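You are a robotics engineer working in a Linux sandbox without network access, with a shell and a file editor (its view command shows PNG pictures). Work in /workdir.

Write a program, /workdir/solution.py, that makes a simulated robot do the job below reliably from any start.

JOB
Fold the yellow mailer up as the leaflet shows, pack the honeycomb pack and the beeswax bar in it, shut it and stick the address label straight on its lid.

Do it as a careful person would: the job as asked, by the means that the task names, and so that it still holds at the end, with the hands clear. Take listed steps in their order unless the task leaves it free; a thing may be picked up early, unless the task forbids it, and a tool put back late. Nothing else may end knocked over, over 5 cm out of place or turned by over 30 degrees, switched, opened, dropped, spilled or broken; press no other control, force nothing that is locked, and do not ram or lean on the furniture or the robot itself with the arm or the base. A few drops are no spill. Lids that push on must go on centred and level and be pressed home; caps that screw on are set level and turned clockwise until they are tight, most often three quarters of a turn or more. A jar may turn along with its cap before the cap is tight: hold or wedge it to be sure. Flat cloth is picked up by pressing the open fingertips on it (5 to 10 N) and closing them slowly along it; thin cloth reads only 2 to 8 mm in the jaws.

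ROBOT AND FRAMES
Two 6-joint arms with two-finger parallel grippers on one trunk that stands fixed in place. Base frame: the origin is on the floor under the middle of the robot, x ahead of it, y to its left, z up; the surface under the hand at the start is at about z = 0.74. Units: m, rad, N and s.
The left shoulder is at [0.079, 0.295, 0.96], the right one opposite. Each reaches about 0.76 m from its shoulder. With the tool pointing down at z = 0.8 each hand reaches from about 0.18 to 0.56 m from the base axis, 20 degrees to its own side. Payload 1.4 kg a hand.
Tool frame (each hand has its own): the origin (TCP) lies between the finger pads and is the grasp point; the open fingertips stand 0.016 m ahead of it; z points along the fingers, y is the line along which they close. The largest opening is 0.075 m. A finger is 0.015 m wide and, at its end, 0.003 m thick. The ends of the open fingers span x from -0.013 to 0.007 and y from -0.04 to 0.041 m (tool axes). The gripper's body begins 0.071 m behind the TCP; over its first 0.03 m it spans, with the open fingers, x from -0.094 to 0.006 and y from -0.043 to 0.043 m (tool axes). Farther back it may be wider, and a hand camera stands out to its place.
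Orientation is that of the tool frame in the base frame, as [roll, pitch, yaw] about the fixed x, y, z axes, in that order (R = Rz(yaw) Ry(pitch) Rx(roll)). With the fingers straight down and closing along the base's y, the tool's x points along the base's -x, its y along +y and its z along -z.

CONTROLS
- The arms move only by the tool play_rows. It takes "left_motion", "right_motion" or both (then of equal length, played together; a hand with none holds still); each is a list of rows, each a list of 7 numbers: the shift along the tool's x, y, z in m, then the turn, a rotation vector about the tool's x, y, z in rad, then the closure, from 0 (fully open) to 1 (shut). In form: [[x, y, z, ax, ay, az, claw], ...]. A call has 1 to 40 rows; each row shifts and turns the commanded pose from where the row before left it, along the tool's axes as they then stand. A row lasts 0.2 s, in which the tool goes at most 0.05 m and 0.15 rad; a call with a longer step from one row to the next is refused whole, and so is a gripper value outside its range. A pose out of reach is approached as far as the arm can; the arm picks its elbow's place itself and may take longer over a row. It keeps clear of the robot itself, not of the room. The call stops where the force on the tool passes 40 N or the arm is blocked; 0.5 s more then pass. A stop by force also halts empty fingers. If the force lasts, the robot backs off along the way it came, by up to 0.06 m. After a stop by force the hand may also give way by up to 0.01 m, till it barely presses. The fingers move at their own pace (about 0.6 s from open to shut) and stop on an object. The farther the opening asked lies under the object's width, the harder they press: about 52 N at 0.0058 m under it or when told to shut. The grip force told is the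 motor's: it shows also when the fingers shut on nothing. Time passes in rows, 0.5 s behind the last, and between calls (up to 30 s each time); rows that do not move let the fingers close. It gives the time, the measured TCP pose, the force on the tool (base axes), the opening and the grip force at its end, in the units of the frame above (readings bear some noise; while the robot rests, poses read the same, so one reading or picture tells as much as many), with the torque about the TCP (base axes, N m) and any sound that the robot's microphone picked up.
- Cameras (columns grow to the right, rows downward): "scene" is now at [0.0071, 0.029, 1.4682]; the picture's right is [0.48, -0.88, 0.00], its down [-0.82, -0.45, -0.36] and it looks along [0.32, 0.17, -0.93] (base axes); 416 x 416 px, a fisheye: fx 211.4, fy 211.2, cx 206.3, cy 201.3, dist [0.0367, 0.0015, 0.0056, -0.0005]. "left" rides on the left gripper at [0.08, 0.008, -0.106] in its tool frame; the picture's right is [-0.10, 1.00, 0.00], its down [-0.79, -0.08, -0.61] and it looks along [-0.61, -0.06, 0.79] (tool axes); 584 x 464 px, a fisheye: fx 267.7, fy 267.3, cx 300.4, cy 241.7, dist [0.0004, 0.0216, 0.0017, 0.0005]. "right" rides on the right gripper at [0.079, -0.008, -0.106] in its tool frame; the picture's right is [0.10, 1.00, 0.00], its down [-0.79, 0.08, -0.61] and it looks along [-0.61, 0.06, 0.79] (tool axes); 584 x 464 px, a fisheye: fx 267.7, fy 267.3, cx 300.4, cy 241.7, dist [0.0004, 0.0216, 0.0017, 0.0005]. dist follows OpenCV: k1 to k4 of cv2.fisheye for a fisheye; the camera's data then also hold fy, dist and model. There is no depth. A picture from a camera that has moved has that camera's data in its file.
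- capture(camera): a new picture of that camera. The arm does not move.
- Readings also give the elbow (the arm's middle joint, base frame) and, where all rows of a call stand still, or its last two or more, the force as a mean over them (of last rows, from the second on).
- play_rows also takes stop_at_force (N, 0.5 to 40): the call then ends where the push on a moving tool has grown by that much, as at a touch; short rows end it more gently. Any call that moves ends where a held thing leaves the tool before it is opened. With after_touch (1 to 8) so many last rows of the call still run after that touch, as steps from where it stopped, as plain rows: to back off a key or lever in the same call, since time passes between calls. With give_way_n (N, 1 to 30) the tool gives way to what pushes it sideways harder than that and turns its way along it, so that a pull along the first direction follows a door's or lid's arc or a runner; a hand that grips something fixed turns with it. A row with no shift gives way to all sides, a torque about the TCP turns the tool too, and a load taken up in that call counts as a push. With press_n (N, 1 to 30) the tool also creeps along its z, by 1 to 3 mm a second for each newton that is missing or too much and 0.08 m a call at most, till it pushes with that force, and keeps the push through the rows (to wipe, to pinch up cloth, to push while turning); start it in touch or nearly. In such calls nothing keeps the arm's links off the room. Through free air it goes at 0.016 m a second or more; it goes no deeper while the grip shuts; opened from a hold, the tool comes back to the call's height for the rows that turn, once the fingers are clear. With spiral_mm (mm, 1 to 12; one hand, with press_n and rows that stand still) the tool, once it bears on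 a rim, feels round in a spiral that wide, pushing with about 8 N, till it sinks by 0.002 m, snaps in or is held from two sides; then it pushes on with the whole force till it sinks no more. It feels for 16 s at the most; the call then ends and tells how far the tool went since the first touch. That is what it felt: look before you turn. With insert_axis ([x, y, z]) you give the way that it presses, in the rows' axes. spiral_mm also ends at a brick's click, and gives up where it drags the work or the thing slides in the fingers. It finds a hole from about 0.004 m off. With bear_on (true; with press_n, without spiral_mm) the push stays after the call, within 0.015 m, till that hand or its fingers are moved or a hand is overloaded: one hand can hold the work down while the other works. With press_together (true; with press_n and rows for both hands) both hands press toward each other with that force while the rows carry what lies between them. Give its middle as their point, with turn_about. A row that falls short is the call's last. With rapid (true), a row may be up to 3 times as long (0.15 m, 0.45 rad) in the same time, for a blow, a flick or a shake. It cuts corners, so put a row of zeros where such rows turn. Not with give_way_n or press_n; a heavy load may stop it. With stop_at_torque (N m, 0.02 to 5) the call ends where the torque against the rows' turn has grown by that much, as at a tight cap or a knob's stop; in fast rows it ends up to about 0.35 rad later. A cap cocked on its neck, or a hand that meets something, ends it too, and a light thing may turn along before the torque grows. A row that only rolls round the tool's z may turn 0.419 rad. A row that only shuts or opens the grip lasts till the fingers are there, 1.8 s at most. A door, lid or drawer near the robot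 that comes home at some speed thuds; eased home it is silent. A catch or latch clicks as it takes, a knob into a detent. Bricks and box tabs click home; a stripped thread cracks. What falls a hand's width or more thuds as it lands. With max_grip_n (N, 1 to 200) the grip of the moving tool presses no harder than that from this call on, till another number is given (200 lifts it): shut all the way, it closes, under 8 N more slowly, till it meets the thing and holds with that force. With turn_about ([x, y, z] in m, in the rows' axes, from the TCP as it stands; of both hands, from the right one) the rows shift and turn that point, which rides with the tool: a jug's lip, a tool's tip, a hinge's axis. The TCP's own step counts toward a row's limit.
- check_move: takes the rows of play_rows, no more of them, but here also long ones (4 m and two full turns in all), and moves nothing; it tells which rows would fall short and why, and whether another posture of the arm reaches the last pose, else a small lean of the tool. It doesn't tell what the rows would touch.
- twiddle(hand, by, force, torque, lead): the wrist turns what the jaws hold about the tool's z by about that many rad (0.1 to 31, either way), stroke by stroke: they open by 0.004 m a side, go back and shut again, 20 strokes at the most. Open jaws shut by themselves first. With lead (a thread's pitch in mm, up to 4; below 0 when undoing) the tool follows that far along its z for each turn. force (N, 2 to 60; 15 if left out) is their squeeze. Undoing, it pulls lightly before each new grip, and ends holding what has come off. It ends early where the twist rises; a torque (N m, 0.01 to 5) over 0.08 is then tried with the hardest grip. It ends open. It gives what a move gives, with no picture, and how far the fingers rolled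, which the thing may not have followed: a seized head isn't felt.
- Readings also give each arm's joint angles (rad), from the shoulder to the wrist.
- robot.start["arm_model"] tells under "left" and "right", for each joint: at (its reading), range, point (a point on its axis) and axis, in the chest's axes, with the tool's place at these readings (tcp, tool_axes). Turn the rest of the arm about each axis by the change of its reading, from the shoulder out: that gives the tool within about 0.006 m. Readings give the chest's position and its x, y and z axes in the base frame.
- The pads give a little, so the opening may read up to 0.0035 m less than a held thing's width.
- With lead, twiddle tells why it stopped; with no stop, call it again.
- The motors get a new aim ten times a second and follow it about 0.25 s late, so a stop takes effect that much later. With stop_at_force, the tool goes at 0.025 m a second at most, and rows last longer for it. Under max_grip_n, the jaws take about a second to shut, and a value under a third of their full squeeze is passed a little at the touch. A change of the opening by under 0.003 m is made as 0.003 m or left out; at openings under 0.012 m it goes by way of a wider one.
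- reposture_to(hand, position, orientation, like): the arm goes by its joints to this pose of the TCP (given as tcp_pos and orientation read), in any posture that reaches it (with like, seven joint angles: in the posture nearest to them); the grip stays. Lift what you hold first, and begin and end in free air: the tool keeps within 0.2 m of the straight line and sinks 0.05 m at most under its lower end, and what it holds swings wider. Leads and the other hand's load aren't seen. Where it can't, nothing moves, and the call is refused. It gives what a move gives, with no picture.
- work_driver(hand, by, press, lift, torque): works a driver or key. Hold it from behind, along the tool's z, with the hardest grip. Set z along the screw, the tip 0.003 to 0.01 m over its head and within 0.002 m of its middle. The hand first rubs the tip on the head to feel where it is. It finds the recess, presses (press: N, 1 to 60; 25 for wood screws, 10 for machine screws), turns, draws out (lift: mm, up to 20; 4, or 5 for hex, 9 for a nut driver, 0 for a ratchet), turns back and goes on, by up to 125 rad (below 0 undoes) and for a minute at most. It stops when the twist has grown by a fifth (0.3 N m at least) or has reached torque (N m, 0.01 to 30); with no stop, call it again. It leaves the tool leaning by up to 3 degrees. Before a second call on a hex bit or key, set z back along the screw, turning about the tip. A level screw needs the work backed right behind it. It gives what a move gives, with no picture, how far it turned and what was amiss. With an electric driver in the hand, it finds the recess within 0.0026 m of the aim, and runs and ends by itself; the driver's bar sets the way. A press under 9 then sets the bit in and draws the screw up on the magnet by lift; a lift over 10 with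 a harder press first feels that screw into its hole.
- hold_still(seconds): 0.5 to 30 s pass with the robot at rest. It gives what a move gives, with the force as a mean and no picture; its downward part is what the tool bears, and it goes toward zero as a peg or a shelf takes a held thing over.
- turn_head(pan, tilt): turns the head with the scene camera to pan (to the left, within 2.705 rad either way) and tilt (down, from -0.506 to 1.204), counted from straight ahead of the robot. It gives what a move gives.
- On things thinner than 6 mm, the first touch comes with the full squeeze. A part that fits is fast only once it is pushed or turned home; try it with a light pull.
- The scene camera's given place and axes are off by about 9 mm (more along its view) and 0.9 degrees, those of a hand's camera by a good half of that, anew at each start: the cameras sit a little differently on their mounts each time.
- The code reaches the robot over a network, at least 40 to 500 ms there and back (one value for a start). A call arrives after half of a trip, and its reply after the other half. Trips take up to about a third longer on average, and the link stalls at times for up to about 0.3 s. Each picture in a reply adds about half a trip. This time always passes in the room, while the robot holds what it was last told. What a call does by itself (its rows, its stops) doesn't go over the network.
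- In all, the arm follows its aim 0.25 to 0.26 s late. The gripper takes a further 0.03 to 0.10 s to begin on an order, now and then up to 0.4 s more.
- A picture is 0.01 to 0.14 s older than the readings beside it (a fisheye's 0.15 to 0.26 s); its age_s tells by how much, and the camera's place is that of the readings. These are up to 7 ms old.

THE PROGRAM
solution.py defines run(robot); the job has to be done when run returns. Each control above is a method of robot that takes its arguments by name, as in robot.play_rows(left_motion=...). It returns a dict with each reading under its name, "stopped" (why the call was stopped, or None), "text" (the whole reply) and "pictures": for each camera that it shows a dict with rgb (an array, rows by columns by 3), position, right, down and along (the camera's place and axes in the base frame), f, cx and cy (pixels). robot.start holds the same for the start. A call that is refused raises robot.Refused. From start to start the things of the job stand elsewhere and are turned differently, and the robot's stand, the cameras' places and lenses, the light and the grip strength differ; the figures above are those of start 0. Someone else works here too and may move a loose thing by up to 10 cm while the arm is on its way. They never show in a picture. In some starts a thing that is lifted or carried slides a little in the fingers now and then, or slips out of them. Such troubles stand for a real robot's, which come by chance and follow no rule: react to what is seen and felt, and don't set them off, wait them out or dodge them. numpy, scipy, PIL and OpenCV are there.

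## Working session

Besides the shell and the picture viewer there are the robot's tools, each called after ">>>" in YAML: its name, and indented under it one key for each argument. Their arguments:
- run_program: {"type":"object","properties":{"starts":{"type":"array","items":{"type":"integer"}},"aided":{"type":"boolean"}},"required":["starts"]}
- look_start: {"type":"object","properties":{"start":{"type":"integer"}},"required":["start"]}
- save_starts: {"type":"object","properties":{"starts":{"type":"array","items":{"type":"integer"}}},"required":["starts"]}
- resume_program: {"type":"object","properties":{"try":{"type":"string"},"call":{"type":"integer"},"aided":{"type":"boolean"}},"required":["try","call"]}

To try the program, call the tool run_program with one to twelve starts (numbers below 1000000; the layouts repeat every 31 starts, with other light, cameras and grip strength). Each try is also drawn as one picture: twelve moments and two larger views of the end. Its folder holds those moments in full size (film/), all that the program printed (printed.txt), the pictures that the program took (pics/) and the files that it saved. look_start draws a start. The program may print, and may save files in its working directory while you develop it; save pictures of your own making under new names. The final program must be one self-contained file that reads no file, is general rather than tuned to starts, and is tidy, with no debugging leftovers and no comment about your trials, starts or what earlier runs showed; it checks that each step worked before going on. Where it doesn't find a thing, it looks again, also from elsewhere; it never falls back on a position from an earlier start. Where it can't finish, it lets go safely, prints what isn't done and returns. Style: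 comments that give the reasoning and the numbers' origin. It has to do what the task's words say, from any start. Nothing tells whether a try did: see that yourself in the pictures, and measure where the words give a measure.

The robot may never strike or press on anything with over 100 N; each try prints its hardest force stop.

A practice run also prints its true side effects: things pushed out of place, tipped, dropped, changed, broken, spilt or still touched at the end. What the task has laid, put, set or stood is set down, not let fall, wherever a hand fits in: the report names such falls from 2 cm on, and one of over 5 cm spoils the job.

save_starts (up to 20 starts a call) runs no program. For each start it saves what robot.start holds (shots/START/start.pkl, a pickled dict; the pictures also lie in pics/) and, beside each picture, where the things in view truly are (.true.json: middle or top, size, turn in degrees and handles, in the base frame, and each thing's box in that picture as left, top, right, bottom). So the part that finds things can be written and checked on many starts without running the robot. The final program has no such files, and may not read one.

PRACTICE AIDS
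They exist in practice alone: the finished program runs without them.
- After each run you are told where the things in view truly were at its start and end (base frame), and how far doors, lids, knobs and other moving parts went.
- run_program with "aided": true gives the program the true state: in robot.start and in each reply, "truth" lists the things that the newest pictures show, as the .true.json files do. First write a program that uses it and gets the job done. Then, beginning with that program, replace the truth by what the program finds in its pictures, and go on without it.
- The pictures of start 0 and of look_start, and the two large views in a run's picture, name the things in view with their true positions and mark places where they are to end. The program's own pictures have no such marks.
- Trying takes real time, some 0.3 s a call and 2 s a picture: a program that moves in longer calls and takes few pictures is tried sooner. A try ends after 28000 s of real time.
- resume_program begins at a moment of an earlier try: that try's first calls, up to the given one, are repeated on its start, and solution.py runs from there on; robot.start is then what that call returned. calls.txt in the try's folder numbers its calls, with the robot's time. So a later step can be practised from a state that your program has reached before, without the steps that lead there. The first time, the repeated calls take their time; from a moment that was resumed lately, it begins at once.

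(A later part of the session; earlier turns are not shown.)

```bash
cd /workdir/dev; cat p_core.py
```

```text
import time

import cv2
import numpy as np
from scipy.ndimage import map_coordinates
from scipy.optimize import least_squares
from scipy.spatial import ConvexHull, cKDTree
from scipy.spatial.transform import Rotation

HANDS = ("left", "right")
TABLE = 0.74
UP = np.array([0.0, 0.0, 1.0])


def unit(v):
    v = np.asarray(v, float)
    return v / np.linalg.norm(v)


def rot(v):
    """Rotation matrix of a rotation vector (Rodrigues)."""
    return cv2.Rodrigues(np.asarray(v, float))[0]


def rotvec(R):
    return Rotation.from_matrix(R).as_rotvec()


def rx(deg):
    return rot([np.radians(deg), 0, 0])


def ry(deg):
    return rot([0, np.radians(deg), 0])


def rz(deg):
    return rot([0, 0, np.radians(deg)])


def cross(a, b):
    return np.array([a[1] * b[2] - a[2] * b[1], a[2] * b[0] - a[0] * b[2], a[0] * b[1] - a[1] * b[0]])


DOWN = np.diag([-1.0, 1.0, -1.0])
TIP = np.array([0.0, 0.0, 0.016])
JOINTS = [0, 1, 3, 4, 5, 6]
STIFFNESS = np.array([250, 300, 250, 12, 12, 9.0])


def skin(corners, spacing):
    """Points all over the convex hull of some corners, about spacing apart."""
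    corners, points = np.array(corners, float), []
    for a, b, c in corners[ConvexHull(corners).simplices]:
        n = int(max(np.linalg.norm(b - a), np.linalg.norm(c - a), np.linalg.norm(c - b)) / spacing) + 1
        points += [a + (b - a) * i / n + (c - a) * j / n for i in range(n + 1) for j in range(n + 1 - i)]
    points = np.array(points)
    return points[np.unique(np.round(points / spacing), axis=0, return_index=True)[1]]


def block(xs, ys, zs):
    return np.array([[x, y, z] for x in xs for y in ys for z in zs], float)


def tube(a, b, radius, rings):
    u = unit(cross(b - a, [0.3, 0.5, 0.8]))
    v = cross(unit(b - a), u)
    turn = np.arange(10)[:, None] * np.pi / 5
    return (np.linspace(a, b, rings)[:, None] + radius * (np.cos(turn) * u + np.sin(turn) * v)).reshape(-1, 3)


# The hand's shape in tool axes. A finger is a triangular blade: straight on the camera's side, sloping by 45 degrees on
# the other, 3 mm thick at its end. Behind it come the gripper's body, its motor and the camera on a stalk.
BLADE = np.r_[skin(np.r_[block((6, -6), (0, 3), (16,)), block((6,), (0, 22), (-55,)), block((-60,), (0, 24), (-35, -55))], 6),
              skin(np.r_[block((6,), (0, 22), (-55, -71)), block((-60,), (0, 24), (-35,)), block((-100,), (0, 28), (-45, -71))], 10)] / 1000
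PALM = np.r_[skin(block((-94, 6), (-43, 43), (-101, -71)), 12), tube(np.array([-44, 0, -101]), np.array([-44, 0, -200]), 33, 7),
             tube(np.array([-10, 0, -100]), np.array([80, 0, -122]), 12, 8), skin(block((68, 98), (-22, 22), (-136, -104)), 10)] / 1000


class Arm:
    """One arm's kinematics, as read and as it truly stands."""

    load = np.zeros((0, 3))

    def __init__(self, name, start):
        m = start["arm_model"][name]
        self.name = name
        chest = np.array(start["chest position"])
        self.at = np.array(m["at"])[JOINTS]
        self.range = np.array(m["range"])[JOINTS]
        self.point = np.array(m["point"])[JOINTS] + chest
        self.axis = np.array([unit(m["axis"][j]) for j in JOINTS])
        self.tcp = np.array(m["tcp"]) + chest
        self.tool = Rotation.from_matrix(np.array(m["tool_axes"]).T).as_matrix()
        # errors: 6 joint offsets, foot turn and shift, camera mount turn and shift
        self.err = np.zeros(18)
        self.aim = None
        self.miss = 0.0
        self.read(start)
        self.sync()
        self.q_home = self.q

    def read(self, reply):
        n = self.name
        self.q = np.array(reply[n + "_joint angles"])[JOINTS]
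        self.p = np.array(reply[n + "_tcp_pos"])
        self.R = Rotation.from_euler("xyz", reply[n + "_orientation"]).as_matrix()
        self.force = np.array(reply.get(n + "_mean force", reply[n + "_wrist_force"]))
        self.width = reply[n + "_grip_width"]

    def sync(self):
        self.cmd = (self.p, self.R)
        self.aim = Aim(*self.pose(), self.aim.claw if self.aim else 0.0)
        self.q_goal = self.q

    def chain(self, q):
        R, t = np.eye(3), np.zeros(3)
        axes, points = [], []
        for j in range(6):
            a, p = R @ self.axis[j], R @ self.point[j] + t
            axes.append(a)
            points.append(p)
            Q = rot(a * (q[j] - self.at[j]))
            R, t = Q @ R, Q @ (t - p) + p
        return R @ self.tcp + t, R @ self.tool, np.array(axes), np.array(points)

    def true_chain(self, q, err=None):
        err = self.err if err is None else err
        p, R, axes, points = self.chain(q + err[:6])
        F, foot = rot(err[6:9]), self.point[0]
        return F @ (p - foot) + foot + err[9:12], F @ R, axes @ F.T, (points - foot) @ F.T + foot + err[9:12]

    def exact_q(self):
        """Joint angles refined by the pose reading, which has more digits."""
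        p, R, axes, points = self.chain(self.q)
        J = np.vstack([np.cross(axes, p - points).T, axes.T * 0.1])
        e = np.r_[self.p - p, rotvec(self.R @ R.T) * 0.1]
        return self.q + np.linalg.solve(J.T @ J + 1e-4 * np.eye(6), J.T @ e)

    def pose(self):
        """True place of the shut fingertips and the tool's axes."""
        p, R = self.true_chain(self.exact_q())[:2]
        return p + R @ TIP, R

    def solve(self, tip, R, q):
        """Joint angles for a true pose, and how far they miss it."""
        p = tip - R @ TIP
        for _ in range(40):
            pq, Rq, axes, points = self.true_chain(q)
            e = np.r_[p - pq, rotvec(R @ Rq.T) * 0.2]
            miss = np.linalg.norm(e)
            if miss < 2e-5:
                break
            J = np.vstack([np.cross(axes, pq - points).T, axes.T * 0.2])
            step = np.linalg.solve(J.T @ J + 1e-5 * np.eye(6), J.T @ e)
            step *= min(1.0, 0.4 / np.abs(step).max())
            new = np.clip(q + step, self.range[:, 0] + 0.01, self.range[:, 1] - 0.01)
            if np.abs(new - q).max() < 1e-5:
                break
            q = new
        return q, miss

    def posture(self, aim):
        """The joint angles for an aim; None unless there is room to spare at the joints and the elbow is not yet straight."""
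        # the fourth joint lies about 0.25 m behind the fingertips, which rules most poses out at once
        if np.linalg.norm(aim.tip() + aim.R @ [-0.044, 0, -0.256] - self.point[1]) > 0.55:
            return None
        q, miss = self.solve(aim.tip(), aim.R, self.q_home)
        points = self.chain(q)[3]
        spare = np.minimum(q - self.range[:, 0], self.range[:, 1] - q).min()
        return q if miss < 1e-3 and spare > 0.08 and np.linalg.norm(points[3] - points[1]) < 0.497 else None

    def aim_at(self, q, claw):
        p, R = self.true_chain(q)[:2]
        return Aim(p + R @ TIP, R, claw)

    def shape(self, q, claw):
        """Points on the hand, the wrist and the forearm."""
        p, R, axes, at = self.true_chain(q)
        finger = BLADE + [0, 0.0375 * (1 - claw), 0]
        return np.r_[np.r_[finger, finger * [1, -1, 1], PALM, self.load] @ R.T + p, tube(at[3] - 0.038 * axes[3], at[3] + 0.038 * axes[3], 0.033, 5),
                     tube(at[4] - 0.07 * axes[4], at[4] + 0.02 * axes[4], 0.03, 6), tube(at[3], at[2] + 0.04 * UP, 0.03, 14)]

    def sweep(self, aims):
        return np.vstack([self.shape(self.solve(aim.tip(), aim.R, self.q_home)[0], aim.claw) for aim in aims])

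    def row(self, aim):
        """The row that takes the commanded pose to an aim."""
        self.q_goal, miss = self.solve(aim.tip(), aim.R, self.q_goal)
        self.miss = max(self.miss, miss)
        axes, points = self.true_chain(self.q_goal)[2:]
        p, R = self.chain(self.q_goal + (np.cross(axes, aim.p - points) @ aim.push + axes @ aim.twist) / STIFFNESS)[:2]
        p0, R0 = self.cmd
        shift, turn = R0.T @ (p - p0), rotvec(R0.T @ R)
        # a row that would be too long is cut to the limit; the next one makes up for it
        part = 1 / max(1, np.linalg.norm(shift) / 0.0495, np.linalg.norm(turn) / 0.149)
        self.cmd, self.aim = (p0 + R0 @ shift * part, R0 @ rot(turn * part)), aim
        return [float(v) for v in np.r_[shift * part, turn * part, aim.claw]]

    def where(self):
        """True place of the tool point that the last aim was about."""
        tip, R = self.pose()
        return tip + R @ (self.aim.at - TIP)


class Aim:
    """Where a point of the tool (at) is to be, the tool's axes, the closure and the force it is to exert."""

    twist = np.zeros(3)

    def __init__(self, p, R, claw, at=TIP, push=(0, 0, 0), twist=(0, 0, 0)):
        self.p, self.R, self.claw = np.asarray(p, float), R, float(claw)
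        self.at, self.push, self.twist = np.asarray(at, float), np.asarray(push, float), np.asarray(twist, float)

    def tip(self):
        return self.p + self.R @ (TIP - self.at)

    def but(self, shift=0.0, **changes):
        values = dict(p=self.p + shift, R=self.R, claw=self.claw, at=self.at, push=self.push, twist=self.twist)
        return Aim(**{**values, **changes})

    def turned(self, point, Q):
        return self.but(p=point + Q @ (self.p - point), R=Q @ self.R)

    def toward(self, other, t):
        p = self.p + self.R @ (other.at - self.at)
        R = self.R @ rot(rotvec(self.R.T @ other.R) * t)
        return Aim(p + (other.p - p) * t, R, other.claw, other.at, self.push + (other.push - self.push) * t,
                   self.twist + (other.twist - self.twist) * t)


class Rig:
    def __init__(self, robot):
        self.robot = robot
        self.reply = robot.start
        self.arms = {h: Arm(h, robot.start) for h in HANDS}

    def note(self, reply):
        self.reply = reply
        for arm in self.arms.values():
            arm.read(reply)
        return reply

    def anchor(self, hand):
        """Rows are relative; an absolute order to stay put tells what the commanded pose is."""
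        arm = self.arms[hand]
        p, R = arm.p, arm.R
        try:
            self.note(self.robot.reposture_to(hand=hand, position=p.tolist(), like=list(self.reply[hand + "_joint angles"]),
                                              orientation=Rotation.from_matrix(R).as_euler("xyz").tolist()))
        except self.robot.Refused:
            pass
        arm.sync()
        arm.cmd = (p, R)

    def move(self, paths, step=0.035, turn=0.12, rest=0, **options):
        """paths: {hand: [Aim, ...]}, equally long; straight lines between."""
        arms = [self.arms[h] for h in paths]
        rows = {h: [] for h in paths}
        for goals in zip(*paths.values()):
            starts = [a.aim for a in arms]
            n = 1
            for s, g in zip(starts, goals):
                n = max(n, np.linalg.norm(g.tip() - s.tip()) / step, np.linalg.norm(rotvec(s.R.T @ g.R)) / turn,
                        np.linalg.norm(g.push - s.push) / 3)
            n = int(np.ceil(n - 1e-6))
            for a, s, g in zip(arms, starts, goals):
                rows[a.name] += [a.row(s.toward(g, (i + 1) / n)) for i in range(n)]
        for a in arms:
            if a.miss > 0.002:
                print("out of reach", a.name, np.round(a.aim.p * 1000), round(a.miss, 4), np.degrees(a.q_goal))
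            a.miss = 0.0
            rows[a.name] += [[0.0] * 6 + [a.aim.claw]] * rest
        for i in range(0, len(rows[arms[0].name]), 40):
            reply = self.note(self.robot.play_rows(**{h + "_motion": r[i:i + 40] for h, r in rows.items()}, **options))
            if reply["stopped"] or "out of reach" in reply["text"]:
                print("stopped:", reply["stopped"], [l for l in reply["text"].split("\n") if "out of reach" in l])
                for a in arms:
                    self.anchor(a.name)
                return False
        return True

    def go(self, hand, *path, **options):
        return self.move({hand: path}, **options)

    def wait(self, seconds):
        self.note(self.robot.hold_still(seconds=seconds))


def tool(jaws, camera, lean=0.0, pitch=0.0):
    """Tool axes: fingers down, closing along jaws, the camera on the given side; the tips are then swung
    away from the camera by pitch and toward jaws by lean (degrees)."""
    x = cross(UP, jaws)
    x = unit(x) * np.sign(x @ camera)
    R = np.c_[x, cross(-UP, x), -UP]
    return rot(cross(-UP, unit(jaws)) * np.radians(lean)) @ rot(cross(UP, x) * np.radians(pitch)) @ R


def fingertip(R, toward, opening):
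    """The tool point at the gripping face's end, on the finger that lies toward this direction. It is the corner
    on the camera's side, which is lowest when the tips swing away from the camera."""
    return TIP + [0.006, np.sign(R[:, 1] @ toward) * opening / 2000, 0]


def claw(opening):
    """The closure for an opening in mm."""
    return 1 - opening / 75
```

```bash
cd /workdir/dev; cat p_box.py
```

```text
# The blank as it lies flat, in mm: x to its right, y toward the lid, origin in the middle of the floor.
# Each panel: its parent, a point of its crease, the way it points from there, and its outline.
CARD = 2.6
PANELS = {
    "floor": (None, (0, 0), (0, 1), [(-98, -59), (98, -59), (98, 59), (-98, 59)]),
    "front": ("floor", (0, -59), (0, -1), [(-94.7, -59), (-94.7, -116.5), (94.7, -116.5), (94.7, -59)]),
    "back": ("floor", (0, 59), (0, 1), [(94.7, 59), (94.7, 117), (-94.7, 117), (-94.7, 59)]),
    "lid": ("back", (0, 117), (0, 1), [(87, 117), (87, 231.7), (-87, 231.7), (-87, 117)]),
    "tuck": ("lid", (0, 231.7), (0, 1), [(82.5, 231.7), (82.5, 262), (80, 274), (74, 281), (64, 284), (-64, 284),
                                         (-74, 281), (-80, 274), (-82.5, 262), (-82.5, 231.7)]),
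}
SIDE_PANELS = {
    "front ear": ("front", (94.7, -88), [(94.7, -114.8), (123, -113.2), (148.5, -100), (148.5, -62), (94.7, -62)]),
    "back ear": ("back", (94.7, 88), [(94.7, 62), (148.5, 62), (148.5, 100), (123, 113.2), (94.7, 114.8)]),
    "wing": ("lid", (87, 188), [(87, 119.5), (100, 123.5), (110, 131), (122, 146), (135.5, 168), (135.5, 209), (87, 225.5)]),
    "outer": ("floor", (98, 0), [(98, -60.5), (156, -60.5), (156, 60.5), (98, 60.5)]),
    "top": ("outer", (156, 0), [(156, -56.5), (163, -56.3), (163, 56.3), (156, 56.5)]),
    "inner": ("top", (163, 0), [(163, -56.3), (218, -53.5), (218, 53.5), (163, 56.3)]),
}
SIGN = {"left": -1, "right": 1}
for _side, _s in SIGN.items():
    for _name, (_parent, _at, _outline) in SIDE_PANELS.items():
        PANELS[f"{_side} {_name}"] = (f"{_side} {_parent}" if _parent in SIDE_PANELS else _parent, (_s * _at[0], _at[1]), (_s, 0),
                                      [(_s * x, y) for x, y in _outline[::_s]])
FACES = {name: skin([(x, y, z) for x, y in panel[3] for z in (-0.1, 0.1)], 5) for name, panel in PANELS.items()}


class Box:
    """Where the mailer is and how far each crease is folded (degrees)."""

    def __init__(self, x, y, yaw, angles=None):
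        self.x, self.y, self.yaw = x, y, yaw
        self.angles = dict.fromkeys(PANELS, 0.0) if angles is None else dict(angles)

    @property
    def R(self):
        return rz(self.yaw)

    def p(self, x, y, z):
        """A place given in the mailer's axes (mm over the table), in the base frame."""
        return np.array([self.x, self.y, TABLE]) + self.R @ np.array([x, y, z], float) / 1000

    def local(self, p):
        return self.R.T @ (p - [self.x, self.y, TABLE]) * 1000

    def frames(self, angles=None):
        """For each panel the turn and shift that take the flat card's middle plane to the mailer's axes."""
        angles = {**self.angles, **(angles or {})}
        frames = {"floor": (np.eye(3), np.array([0, 0, CARD / 2]))}
        for name, (parent, at, out, _) in PANELS.items():
            if parent:
                R, t = frames[parent]
                Q, at = rot(np.array([out[1], -out[0], 0]) * np.radians(angles[name])), np.array([*at, 0])
                frames[name] = (R @ Q, t + R @ (at - Q @ at))
        return frames

    def on(self, name, point, angles=None):
        """A point of a panel (as given on the flat blank) and the panel's axes, in the base frame."""
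        R, t = self.frames(angles)[name]
        return self.p(*(R @ np.array(point, float) + t)), self.R @ R

    def standing(self, angles=None, but=()):
        """Points on all the card that stands clear of the table."""
        points = np.vstack([FACES[name] @ R.T + t for name, (R, t) in self.frames(angles).items() if name not in but])
        return points[points[:, 2] > 12] @ self.R.T / 1000 + self.p(0, 0, 0)

    def spots(self):
        """Places (mailer's axes) where a fingertip can press: on card that lies flat, away from edges and from what stands."""
        frames = self.frames()
        flat = [np.array(panel[3], np.float32) for name, panel in PANELS.items() if frames[name][0][2, 2] > 0.99]
        spots = np.array([(x, y, CARD) for x in range(-210, 211, 15) for y in range(-105, 280, 15)
                          if any(cv2.pointPolygonTest(outline, (x, y), True) > 11 for outline in flat)])
        standing = self.standing()
        if len(standing):
            tree = cKDTree((standing - self.p(0, 0, 0)) @ self.R[:, :2] * 1000)
            spots = spots[tree.query(spots[:, :2])[0] > 70]
        return spots


class Thing:
    """A block that stands on the table: its middle, the way its length points, and its size in mm."""

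    def __init__(self, x, y, yaw, size, base=TABLE):
        self.x, self.y, self.yaw, self.size, self.base = x, y, yaw, size, base

    def p(self, x, y, z):
        return np.array([self.x, self.y, self.base]) + rz(self.yaw) @ np.array([x, y, z], float) / 1000

    def points(self):
        length, width, height = self.size
        return skin(block((-length / 2, length / 2), (-width / 2, width / 2), (0, height)), 6) @ rz(self.yaw).T / 1000 + self.p(0, 0, 0)
```

```bash
cd /workdir/dev; sed -n 1,260p p_ops.py
```

```text
OTHER = {"left": "right", "right": "left"}
SETTLE = 7.0
SLIDING = 0.5
X, Y = np.array([1.0, 0, 0]), np.array([0, 1.0, 0])
PLATFORM = skin(block((0.1, 0.14), (-0.4, 0.4), (0.85, 0.9)), 0.015)


def gap(points, tree):
    return min(tree.query(points, distance_upper_bound=0.04)[0].min(), 0.04)


class Room:
    """How much room a hand has, as a part of what it needs: 25 mm to the robot, 10 mm to card and things, 15 mm over the table."""

    def __init__(self, arm, hard, soft):
        self.arm = arm
        self.hard, self.soft = cKDTree(np.vstack([PLATFORM] + hard)), cKDTree(np.vstack([PLATFORM] + soft))

    def at(self, q, claw, tips=True):
        points = self.arm.shape(q, claw)
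        low = points[:, 2] if tips else points[np.linalg.norm(points - self.arm.aim_at(q, claw).p, axis=1) > 0.06, 2]
        return min(gap(points, self.hard) / 0.025, gap(points, self.soft) / 0.01, (low.min() - TABLE) / 0.015)

    def best(self, choices, aims=lambda choice: choice):
        """The first of the choices whose aims are all in reach and have room, else the one that has most."""
        best = (-np.inf, None)
        for choice in choices:
            room = 1.0
            for aim in aims(choice):
                q = self.arm.posture(aim)
                room = min(room, -9 if q is None else self.at(q, aim.claw, False))
                if room <= best[0]:
                    break
            if room > best[0]:
                best = (room, choice)
            if room >= 1:
                break
        self.left = best[0]
        if best[0] < 0.8: print("tight", self.arm.name, Dev.job.tag, round(best[0], 2))
        return best[1]


class Job:
    def __init__(self, robot):
        self.rig = Rig(robot)
        self.arms = self.rig.arms
        self.box = None
        self.tag = ""
        self.edge = 0.25
        self.things = {}

    def room(self, hand, folds=(None,), beside=None, but=()):
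        """The room left by the card in some states (but for the panels worked on) and by the other hand at some aims."""
        other = self.arms[OTHER[hand]]
        beside = [other.aim] if beside is None else beside
        return Room(self.arms[hand], [other.sweep(beside)] if beside else [],
                    [fold if isinstance(fold, np.ndarray) else self.box.standing(fold, but) for fold in folds] + [thing.points() for name, thing in self.things.items() if name not in but])

    def travel(self, hand, goal):
        """Go through free air. Lines between postures stay in reach; detours lead over the top or round by the shoulder."""
        arm, room = self.arms[hand], self.room(hand)
        start = arm.aim
        near = lambda aim, q=arm.q_home: arm.solve(aim.tip(), aim.R, q)[0]
        first, last = arm.q_goal, near(goal)
        ends = min(1, room.at(first, start.claw) * 0.9, room.at(last, goal.claw) * 0.9)
        lifts = [(0, 0, 0), (0, 0, 0.06), (0, 0, 0.13), (-0.05, -SIGN[hand] * 0.06, 0.08), (0, -SIGN[hand] * 0.12, 0.1), (0, 0, 0.22)]
        outs, ins = [near(start.but(np.array(d)), first) for d in lifts], [near(goal.but(np.array(d)), last) for d in lifts]
        middles = [[], [near(self.ready(hand))], [near(self.ready(hand).but(UP * 0.1))]]
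        routes = [[first, a] + m + [b, last] for a in outs for b in ins for m in middles]
        known = {}

        def leg(a, b):
            if (id(a), id(b)) not in known:
                n = int(np.abs(b - a).max() / 0.05) + 2
                known[id(a), id(b)] = min(room.at(q, start.claw if a is first else goal.claw) for q in np.linspace(a, b, n))
            return known[id(a), id(b)]

        best = (-np.inf, None)
        for route in sorted(routes, key=lambda r: np.linalg.norm(np.diff(r, axis=0), axis=1).sum()):
            least = np.inf
            for a, b in zip(route, route[1:]):
                least = min(least, leg(a, b))
                if least <= best[0]:
                    break
            else:
                best = (least, route)
                if least >= ends:
                    break
        if best[0] < ends: print("tight travel", hand, self.tag, round(best[0], 2), round(ends, 2))
        path = []
        for a, b in zip(best[1], best[1][1:]):
            p, q = arm.aim_at(a, 0), arm.aim_at(b, 0)
            n = int(np.ceil(max(np.linalg.norm(q.p - p.p) / 0.04, np.linalg.norm(rotvec(p.R.T @ q.R)) / 0.125, np.abs(b - a).max() / 0.15) - 0.02))
            path += [arm.aim_at(q, start.claw if a is first else goal.claw) for q in np.linspace(a, b, n + 1)[1:]]
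        self.rig.go(hand, *path, goal, step=0.049, turn=0.148)

    def ready(self, hand):
        return Aim([0.33, -SIGN[hand] * 0.33, TABLE + 0.16], DOWN, 0)

    def park(self, *hands):
        """Back out of the work along the fingers, then go aside."""
        for hand in hands or HANDS:
            aim = self.arms[hand].aim
            if aim.push.any():
                aim = aim.but(push=np.zeros(3))
                self.rig.go(hand, aim, aim.but(-aim.R[:, 2] * 0.01 + UP * 0.015))
            self.travel(hand, self.ready(hand).but(claw=aim.claw))

    def against(self, hand, *path, **options):
        """Push along the table while the hand that holds the card pushes back as hard, so that the card stays put."""
        other = self.arms[OTHER[hand]].aim
        back = [other.but(push=np.r_[-aim.push[:2], other.push[2]]) for aim in path]
        self.rig.move({hand: path, OTHER[hand]: back}, **options)

    def hold(self, hand, spots, work, folds):
        aim = self.over_spot(hand, spots, work, folds)
        if aim is not self.arms[hand].aim:
            self.rig.go(hand, aim, aim.but(push=-UP * 18), step=0.008, rest=1)
            self.show("hold", hand)

    def over_spot(self, hand, spots, work, folds, height=0.02):
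        """Get ready to pin the card to the table at one of some spots, leaning so as to leave room for the other hand's
        aims (work) and for the card on its way (folds)."""
        arm, room = self.arms[hand], self.room(hand, [None] + folds, work)
        poses = []
        for i, spot in enumerate(spots):
            for yaw in range(-120, 121, 20):
                for pitch in (0, 15, 30, 42):
                    for lean in (0, -15, 15, -30, 30, -42, 42):
                        R = tool(rz(yaw) @ Y, rz(yaw) @ -X, lean, pitch)
                        tilt = np.degrees(np.arccos(-R[2, 2]))
                        if tilt < 51:
                            poses.append((tilt + 8 * i, Aim(self.box.p(*spot, CARD), R, 1, TIP + [0.006, -0.003 * np.sign(R[2, 1]), 0])))
        pressing = arm.aim.push[2] < 0
        aim = room.best([arm.aim] * int(pressing) + [aim for _, aim in sorted(poses, key=lambda pose: pose[0])], lambda aim: [aim, aim.but(UP * height)])
        if aim is arm.aim:
            return aim
        if pressing:
            self.rig.go(hand, arm.aim.but(push=np.zeros(3)), arm.aim.but(UP * 0.02, push=np.zeros(3)))
        print("hold", round(room.left, 2), self.box.local(aim.p), aim.R[:, 2], aim.R[:, 0])
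        self.travel(hand, aim.but(UP * height))
        return aim

    def swing(self, hand, name, hinge, camera, least, marks):
        """Aims for the outer finger of the half open hand along an arc about a crease that lies on the table."""
        hinge, out, camera = self.box.p(*hinge, CARD / 2), self.box.R @ [*PANELS[name][2], 0], self.box.R @ camera

        def arc(angle, radius, push=0.0, lean=10, opening=30, drive=0.0, tilt=None):
            R = tool(-out, camera, lean, pitch if tilt is None else tilt)
            c, s = np.cos(np.radians(angle)), np.sin(np.radians(angle))
            along, normal = out * c + UP * s, out * s - UP * c
            return Aim(hinge + (along * radius + normal * CARD / 2) / 1000, R, claw(opening), fingertip(R, out, opening), -along * push - normal * drive)

        pitch = self.room(hand, beside=[], but=[name]).best(range(least, 51, 3), lambda t: [arc(*mark, tilt=t) for mark in marks])
        print("pitch", name, pitch)
        return arc

    def crack(self, hand, name, hinge, length, top, push):
        """A flat panel leaves no gap for a finger. Its edge is lifted by friction, which sets the crease by a few degrees."""
        arc = self.swing(hand, name, hinge, -Y, 0, [(0, length + 9), (top, length)])
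        arm, start = self.arms[hand], arc(0, length + 6)
        self.travel(hand, start.but(UP * 0.025))
        for _ in range(3):
            self.rig.go(hand, start.but(UP * 0.02), start.but(UP * 0.012), start.but(UP * 0.003), start.but(-UP * 0.002), step=0.006, rest=1)
            self.show("touch", hand)
            level = UP * (arm.where()[2] - start.p[2])
            self.against(hand, *[arc(0, length - 1, push).but(level - UP * deep / 1000) for deep in (2.2, 2.0, 1.7, 1.4, 1.1)])
            self.show("pushed", hand)
            self.against(hand, arc(0, length - 1, push).but(level),
                         *[arc(a, length - 1, push).but(level + UP * (0.001 + a / 12000)) for a in np.linspace(5, top, 7)])
            self.show("cracked", hand)
            slipped = (arm.where() - arm.aim.p) @ unit(arm.aim.push) > 0.0085
            self.against(hand, arc(top, length + 7).but(level), arc(top / 2, length + 9).but(level))
            self.show("let", hand)
            if not slipped:
                break
        return level

    def over_fold(self, hand, name, arc, near, angle, drive):
        """Card keeps 0.6 of a fold that is held for some seconds, so a right angle takes a fold of about 155 degrees."""
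        self.box.angles[name] = angle
        path = [arc(a, near, 0, np.clip(20 - (a - 60) / 5, 10, 20), 30, drive) for a in np.linspace(60, angle, 9)]
        self.against(hand, arc(48, near - 1, 1, 20, 30, drive), *path[:4], step=0.012)
        self.show("half", hand)
        self.against(hand, *path[4:], step=0.012)
        self.show("folded", hand)
        self.rig.wait(SETTLE)
        self.box.angles[name] = 0.6 * angle
        self.against(hand, *[arc(a, near + 2) for a in np.linspace(angle - 10, 0.6 * angle - 20, 5)], step=0.02)
        self.show("free", hand)
        self.rig.go(hand, self.arms[hand].aim.but(UP * 0.03))

    def back_ear(self, side):
        s, name, length, near, angle = SIGN[side], side + " back ear", 53.8, 42, 157
        hinge, marks = (s * 94.7, 82), [(0, length + 7, 0, 20), (45, near, 0, 20), (90, near), (130, near), (angle, near)]
        arc = self.swing(side, name, hinge, -Y, 10, marks)
        self.hold(OTHER[side], [(-s * 55, 25), (-s * 70, 30)], [arc(*mark) for mark in marks], [{name: a} for a in np.linspace(0, angle, 16)])
        level = self.crack(side, name, hinge, length, 42, 7) + UP * 0.002
        self.rig.go(side, arc(0, length + 5, 0, 20).but(level), step=0.008, rest=1)
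        self.against(side, *[arc(a, length - 4 - a / 4, 3.5, 20).but(level) for a in range(0, 37, 6)], step=0.01)
        self.show("raised", side)
        self.over_fold(side, name, arc, near, angle, 0)

    def crack_side(self, side):
        self.crack(side, side + " inner", (SIGN[side] * 157, -7), 61, 52, 8)
        self.rig.go(side, self.arms[side].aim.but(UP * 0.02))

    def on_ear(self, side, back, pitch, opening):
        """The hand astride a back ear that is folded in, with the back wall at some angle."""
        name = side + " back ear"
        p = self.box.on(name, (SIGN[side] * 130.7, 93, 0), {"back": back, name: 90})[0]
        return Aim(p, self.box.R @ tool(X, -Y, 0, pitch), claw(opening))

    def least_pitch(self, side):
        return self.room(side, beside=[], but=[side + " back ear"]).best(range(0, 31, 3), lambda t: [self.on_ear(side, 0, t, 30)])

    def pinch(self, hand, aim, depth=0.03, shut=None):
        self.travel(hand, aim.but(-aim.R[:, 2] * depth))
        self.rig.go(hand, aim, step=0.015)
        self.rig.go(hand, shut or aim.but(claw=1), rest=1)
        self.show("pinched", hand)

    def let_go(self, hand, depth=0.045):
        aim = self.arms[hand].aim.but(claw=claw(25), push=np.zeros(3))
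        self.rig.go(hand, aim, rest=2)
        self.show("let go", hand)
        self.rig.go(hand, aim.but(-aim.R[:, 2] * depth), step=0.02)

    def crack_front(self):
        """The front wall's crease is too stiff for a lift by friction. So the left hand pins the wall to the table,
        and the right hand swings all the rest of the blank up by an ear."""
        box, angle = self.box, 42
        ear = self.on_ear("right", 0, self.least_pitch("right"), 30)
        hinge, Q = box.p(0, -59, CARD / 2), lambda a: rot(box.R @ X * np.radians(a))
        tipped = lambda a: ear.but(claw=1).turned(hinge, Q(a))
        floor = (FACES["floor"] @ box.R.T / 1000 + box.p(0, 0, 0) - hinge) @ Q(angle + 5).T + hinge
        self.park("right")
        self.hold("left", [(-15, -81)], [tipped(a) for a in (0, angle / 2, angle)], [floor])
        self.pinch("right", ear)
        pin = self.arms["left"].aim
        self.rig.go("right", *[tipped(a) for a in np.linspace(0, angle, 13)], step=0.012, rest=12)
        self.show("tipped", "left", "right")
        self.rig.go("right", *[tipped(a) for a in np.linspace(angle, 20, 4)], step=0.02)
        self.rig.go("left", pin.but(push=np.zeros(3)), pin.but(UP * 0.035, push=np.zeros(3)))
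        self.rig.go("right", *[tipped(a) for a in np.linspace(20, 0, 4)], step=0.015)
        self.show("laid", "right")
        box.angles["front"] = 16
        self.let_go("right")

    def front(self):
        near, angle = 45.5, 152
        marks = [(0, 64, 0, 25, 50), (0, near, 0, 25, 50), (45, near, 0, 20), (90, near), (130, near), (angle, near)]
        arc = self.swing("left", "front", (-62, -59), -X, 18, marks)
        self.park("left")
        self.hold("right", [(40, 22), (60, 22)], [arc(*mark) for mark in marks], [{"front": a} for a in np.linspace(0, angle, 16)])
        before = arc(*marks[0]).but(UP * 0.004)
        self.travel("left", before.but(UP * 0.025))
        self.rig.go("left", before, step=0.01)
```

```bash
cd /workdir/dev; sed -n 260,500p p_ops.py
```

```text
        self.rig.go("left", before, step=0.01)
        self.against("left", arc(0, near + 2, 1, 25, 50).but(UP * 0.004), step=0.008)
        self.show("under", "left")
        self.against("left", *[arc(a, near, 3, 25 - a / 8, 50 - a / 2, min(a / 5, 3)).but(UP * 0.003) for a in range(0, 37, 6)], step=0.01)
        self.show("raised", "left")
        self.over_fold("left", "front", arc, near, angle, 4)

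    def front_ear(self, side):
        """The ear stands in the air, so the hand pinches it and turns it with the wrist. The wall is held a little short
        of upright, which keeps the ear's lower edge off the floor."""
        box, s, name, last = self.box, SIGN[side], side + " front ear", 156

        def aim(angle, opening=0):
            p, R = box.on(name, (s * 130.7, -96, 0), {"front": 87, name: angle})
            x, z = R[:, 0] * -s, R[:, 1]
            return Aim(p, np.c_[x, cross(z, x), z], claw(opening))

        # the wrist's range may not reach back to the ear's angle; the closing jaws then turn the ear the first bit
        astride = lambda angle: aim(angle, 45).but(p=aim(-3).p)
        first = self.room(side, beside=[], but=[name, "front"]).best(range(-3, 40, 3), lambda a: [astride(a)])
        self.hold(OTHER[side], [(-s * 40, 22), (-s * 60, 22)], [astride(first)] + [aim(a, 15) for a in np.linspace(30, last, 13)], [{name: a} for a in (45, 90)])
        self.pinch(side, astride(first), shut=aim(first))
        for angles in ((first, 60), (60, 120), (120, last)):
            self.rig.go(side, *[aim(a) for a in np.linspace(*angles, 5)], step=0.01, turn=0.14)
            self.show("ear", side)
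        self.rig.wait(SETTLE)
        self.rig.go(side, *[aim(a) for a in np.linspace(last, 90, 6)], step=0.015, turn=0.14)
        box.angles[name] = 90
        self.let_go(side, 0.03)

    def raise_back(self):
        box = self.box
        least = max(self.least_pitch(side) for side in HANDS)
        steps = int(np.ceil(90 / (52 - least)))
        turn, side = 90 / steps, HANDS[steps % 2]
        first = max(least, 47 - turn)
        self.park()
        for back in np.arange(steps) * turn:
            self.pinch(side, self.on_ear(side, back, first, 30))
            if back:
                self.let_go(OTHER[side])
                self.park(OTHER[side])
            self.rig.go(side, *[self.on_ear(side, back + b, first + b, 0).but(push=-UP * 5) for b in np.linspace(0, turn, 9)], step=0.012)
            box.angles["back"] = back + turn
            self.show("up", side)
            side = OTHER[side]
        self.bear_down("right")

    def bear_down(self, hand):
        """A hand that pinches a side of the box presses it down, and twists so as to press the far side down too."""
        aim = self.arms[hand].aim
        self.rig.go(hand, aim.but(R=rot(self.box.R @ Y * -SIGN[hand] * 0.06) @ aim.R, push=-UP * 10), rest=1)
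        self.show("bear", hand)

    def astride(self, side, x, z, lean, opening):
        s = SIGN[side]
        R = self.box.R @ tool(-s * X, -Y, lean, 30)
        return Aim(self.box.p(s * x, -14, z), R, claw(opening), fingertip(R, self.box.R @ (-s * X), opening))

    def roll(self, side):
        box, s, arm = self.box, SIGN[side], self.arms[side]
        aim = lambda *at: self.astride(side, *at)
        self.travel(side, aim(232, 34, 35, 0))
        path = [(213, 7, 35, 0), (206, 22, 35, 0), (194, 35, 35, 0), (178, 47, 35, 0), (150, 68, 38, 0), (120, 82, 40, 15), (98, 84, 40, 35),
                (78, 78, 40, 50), (64, 62, 40, 52), (60, 48, 30, 46), (59, 34, 15, 42), (61, 24, 0, 39), (73, 15, 0, 27)]
        self.rig.go(side, aim(227, 7, 35, 0), step=0.012)
        self.show("beside", side)
        for part in (path[:4], path[4:8], path[8:]):
            self.rig.go(side, *[aim(*at) for at in part], step=0.008)
            self.show(str(part[-1][:2]), side)
        for z in (10, 8, 8):
            self.rig.go(side, aim(76, z + 1, 0, 26), aim(94.5, z, 0, 0), step=0.004, rest=3, max_grip_n=200)
            self.show("shut", side)
            if arm.width < 0.0105:
                break
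        self.rig.go(side, aim(94.5, z, 0, 0), rest=2, max_grip_n=7)
        self.show("eased", side)
        self.rig.go(side, aim(94.5, 4, 0, 0).but(push=arm.aim.R[:, 2] * 18), step=0.004, rest=2)
        self.show("wiped", side)
        self.rig.go(side, aim(94.5, 6, 0, 0))
        self.rig.go(side, aim(82, 7, 0, 25), rest=2, max_grip_n=200)
        self.show("open", side)
        self.rig.go(side, aim(82, 75, 0, 25), rest=1)
        self.rig.go(side, aim(92, 72, 0, 0), rest=1)
        self.rig.go(side, aim(92, 61, 0, 0), aim(92, 61, 0, 0).but(push=-UP * 15), step=0.005, rest=2)
        self.show("pressed", side)
        self.rig.go(side, aim(92, 61, 0, 0), aim(92, 75, 0, 0))
        self.show("off", side)
        box.angles.update({f"{side} {name}": 90 for name in ("outer", "top", "inner")})

    def pinch_wall(self, side):
        self.pinch(side, Aim(self.box.p(SIGN[side] * 94.5, -14, 34), self.box.R @ tool(X, -Y, 0, 30), claw(35)), 0.045)

    def carry(self, hand, x, y, yaw):
        """Slide the box by the hand that pinches it."""
        old, new, aim = self.box, Box(x, y, yaw, self.box.angles), self.arms[hand].aim
        self.rig.go(hand, aim.but(p=new.p(*old.local(aim.p)), R=new.R @ old.R.T @ aim.R), step=0.012, turn=0.05, rest=1)
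        self.box = new
        self.show("carried", hand)

    def grips(self, thing, goal):
        """Ways to hold a thing across its width, each where it stands and at the goal; upright hands come first."""
        for pitch in range(0, 41, 8):
            for off in (0, 12):
                for here in (1, -1):
                    for there in (1, -1):
                        yield [Aim(at.p(way * off, 0, 7), rz(at.yaw) @ tool(Y, way * X, 0, pitch), claw(opening), TIP + [0.006, 0, 0])
                               for at, way, opening in ((thing, here, 75), (goal, there, thing.size[1] + 10))]

    def shift(self, hand, name, goal, over=0.025):
        arm, thing = self.arms[hand], self.things[name]
        take, put = self.room(hand, but=[name]).best(self.grips(thing, goal), lambda pair: pair + [pair[0].but(UP * 0.04), pair[1].but(UP * over)])
        print("grip", take.R[:, 2], put.R[:, 2])
        self.travel(hand, take.but(UP * 0.04))
        self.rig.go(hand, take, step=0.012)
        self.rig.go(hand, take.but(claw=1), rest=5, max_grip_n=25)
        self.show("taken", hand)
        del self.things[name]
        arm.load = (thing.points() - take.tip()) @ take.R + TIP
        self.rig.go(hand, take.but(UP * 0.025, claw=1), step=0.012)
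        self.travel(hand, put.but(UP * over, claw=1))
        self.show("over", hand)
        self.rig.go(hand, put.but(UP * 0.015, claw=1), step=0.015)
        self.rig.go(hand, put.but(claw=1), step=0.005, rest=1)
        self.show("down", hand)
        arm.load, self.things[name] = Arm.load, goal
        self.rig.go(hand, put, rest=2, max_grip_n=200)
        self.rig.go(hand, put.but(UP * over), step=0.015)

    def pack(self):
        for name, x in (("bar", 42), ("pack", -30)):
            spot = self.box.p(x, 4, CARD)
            self.shift("left", name, Thing(*spot[:2], self.box.yaw + 90, self.things[name].size, spot[2]), 0.072)

    def on_lid(self, side, x, y, z, opening):
        """The hand comes from its own side, with the blades' sloping edges about upright, astride the plane of the upright lid."""
        return Aim(self.box.p(SIGN[side] * x, y, z), self.box.R @ tool(Y, SIGN[side] * X, 0, 50), claw(opening), TIP - [0.006, 0, 0])

    def wing(self, side):
        """The front finger goes round the wing's crease; the other then lies behind the lid, and the jaws finish the fold."""
        box, s, holder = self.box, SIGN[side], OTHER[side]

        def aim(x, y, opening, angle=0, force=0.0):
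            middle = self.on_lid(side, x, y + opening / 2, 136, opening)
            a = np.radians(angle)
            return middle.but(push=box.R @ [-s * np.sin(a), -np.cos(a), 0] * force)

        def both(*path):
            grip = self.arms[holder].aim
            back = [grip.but(push=-aim.push, twist=cross(aim.push, aim.p - grip.p)) for aim in path]
            self.rig.move({side: path, holder: back}, step=0.008)
            self.show("wing", side, holder)

        self.pinch(holder, self.on_lid(holder, 55, 59, 160, 40), 0.075)
        self.travel(side, aim(160, 78, 55))
        self.rig.go(side, aim(123, 78, 55), step=0.015)
        both(aim(123, 66, 55, 0, 1.5), aim(121, 55, 55, 20, 3), aim(113, 41, 55, 45, 3))
        both(aim(98, 30, 55, 75, 3), aim(82, 24, 55, 100, 3))
        both(aim(64, 29, 46, 128, 3), aim(52, 38, 35, 148, 3))
        both(aim(42, 42, 28, 160, 2), aim(38, 47.3, 13))
        self.rig.wait(3)
        self.show("held", side)
        both(aim(42, 36, 40), aim(64, 18, 60), aim(105, 14, 60), aim(140, 14, 60))
        box.angles[side + " wing"] = 96
        self.let_go(holder, 0.075)

    def tuck(self):
        box, last = self.box, 112
        grip = self.on_lid("left", 45, 59, 210, 40)
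        turned = lambda angle: grip.but(claw=1).turned(box.p(0, 59, 174), rot(box.R @ X * np.radians(angle)))
        self.pinch("left", grip, 0.04)
        for angles in ((0, 60), (60, last)):
            self.rig.go("left", *[turned(a) for a in np.linspace(*angles, 8)], step=0.012)
            self.show("tuck", "left")
        self.rig.wait(3)
        self.rig.go("left", *[turned(a) for a in np.linspace(last, 62, 6)], step=0.015)
        box.angles["tuck"] = 60
        self.let_go("left", 0.04)

    def close(self):
        box = self.box
        R = box.R @ tool(-X, -Y, 22, 10)
        rim = Aim(box.p(94.5, -25, 61), R, 1, TIP + [0.006, -0.003 * np.sign(R[2, 1]), 0])
        self.travel("right", rim.but(UP * 0.015))
        self.rig.go("right", rim, rim.but(push=-UP * 14), step=0.006, rest=1)
        self.show("hold", "right")

        def cup(lid, tuck, lean, force=0.0, off=0.0):
            p, _ = box.on("tuck", (-25, 231.7 + 36, -CARD / 2 - off), {"lid": lid, "tuck": tuck})
            R = box.R @ tool(Y, -X, lean, 15)
            along = box.on("lid", (0, 0, 0), {"lid": lid})[1][:, 1]
            return Aim(p, R, claw(60), fingertip(R, box.R @ -Y, 60), -along * force)

        def press(y, z, force=0.0):
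            R = box.R @ tool(Y, -X, 15, 15)
            return Aim(box.p(-25, y, z), R, claw(60), fingertip(R, box.R @ Y, 60), -UP * force)

        self.travel("left", cup(0, 55, 10, 0, 18))
        for path in ([(0, 60, 10, 1), (4, 75, 10, 3), (10, 90, 12, 3)], [(20, 103, 14, 3), (32, 110, 17, 3), (45, 114, 20, 3)],
                     [(54, 115, 20, 3), (60, 115, 20, 3)], [(64, 114, 20, 3), (68, 112, 20, 3)]):
            self.against("left", *[cup(*at) for at in path], step=0.008)
            self.show("cup", "left")
        self.against("left", press(-14, 86), press(-16, 76, 2), step=0.005)
        self.show("in", "left")
        self.against("left", press(-18, 60, 8), step=0.005, rest=3)
        self.show("home", "left")
        self.against("left", press(-18, 62), press(-18, 100), step=0.01, rest=3)
        box.angles.update(lid=90, tuck=90)
        self.show("shut", "left")
        self.park()
        self.show("parked")

    def drag(self, poses, force=8.0):
        """Slide the blank through some poses. One hand's fingertips cannot turn it, so both hands press, far apart."""
        box = self.box
        poses = [Box(*pose, box.angles) for pose in [(box.x, box.y, box.yaw)] + poses]
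        spots = box.spots()
        tracks = np.array([spots @ b.R.T / 1000 + b.p(0, 0, 0) for b in poses])
        fit = tracks[..., 0].min(0) > self.edge + 0.025
        cost = {}
        for hand, arm in self.arms.items():
            reach = np.linalg.norm((tracks - arm.point[0])[..., :2], axis=2)
            cost[hand] = np.where(fit & (reach.min(0) > 0.27), np.maximum(reach.max(0) - 0.46, 0) ** 2 * 8, 9)
        apart = (tracks[:, :, None, 1] - tracks[:, None, :, 1]).min(0)
        score = np.minimum(apart, 0.2) - 0.1 * apart - cost["left"][:, None] - cost["right"]
        chosen = dict(zip(HANDS, np.unravel_index(np.argmax(score), score.shape)))
        paths = {}
        for hand in HANDS:
            track = tracks[:, chosen[hand]]
            make = lambda pitch: [Aim(p, tool(SIGN[hand] * Y, -X, 15, pitch), 1, TIP + [0.006, -0.003 * SIGN[hand], 0]) for p in track]
            paths[hand] = self.room(hand, beside=[]).best(make(pitch) for pitch in range(0, 51, 3))
            self.travel(hand, paths[hand][0].but(UP * 0.02))
        self.rig.move({h: [p[0], p[0].but(push=-UP * force)] for h, p in paths.items()}, step=0.01)
        self.show("press", *HANDS)
        # the table's friction is fed forward, or the soft arms would trail by a centimetre or two
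        pull = lambda a, b: b.but(push=(-UP + SLIDING * (b.p - a.p) / max(np.linalg.norm(b.p - a.p), 0.001)) * force)
        self.rig.move({h: [pull(a, b) for a, b in zip(p, p[1:])] for h, p in paths.items()}, step=0.012, rest=1)
        self.box = poses[-1]
        self.show("dragged", *HANDS)
        self.rig.move({h: [p[-1].but(push=-UP * force), p[-1], p[-1].but(UP * 0.03)] for h, p in paths.items()})
```

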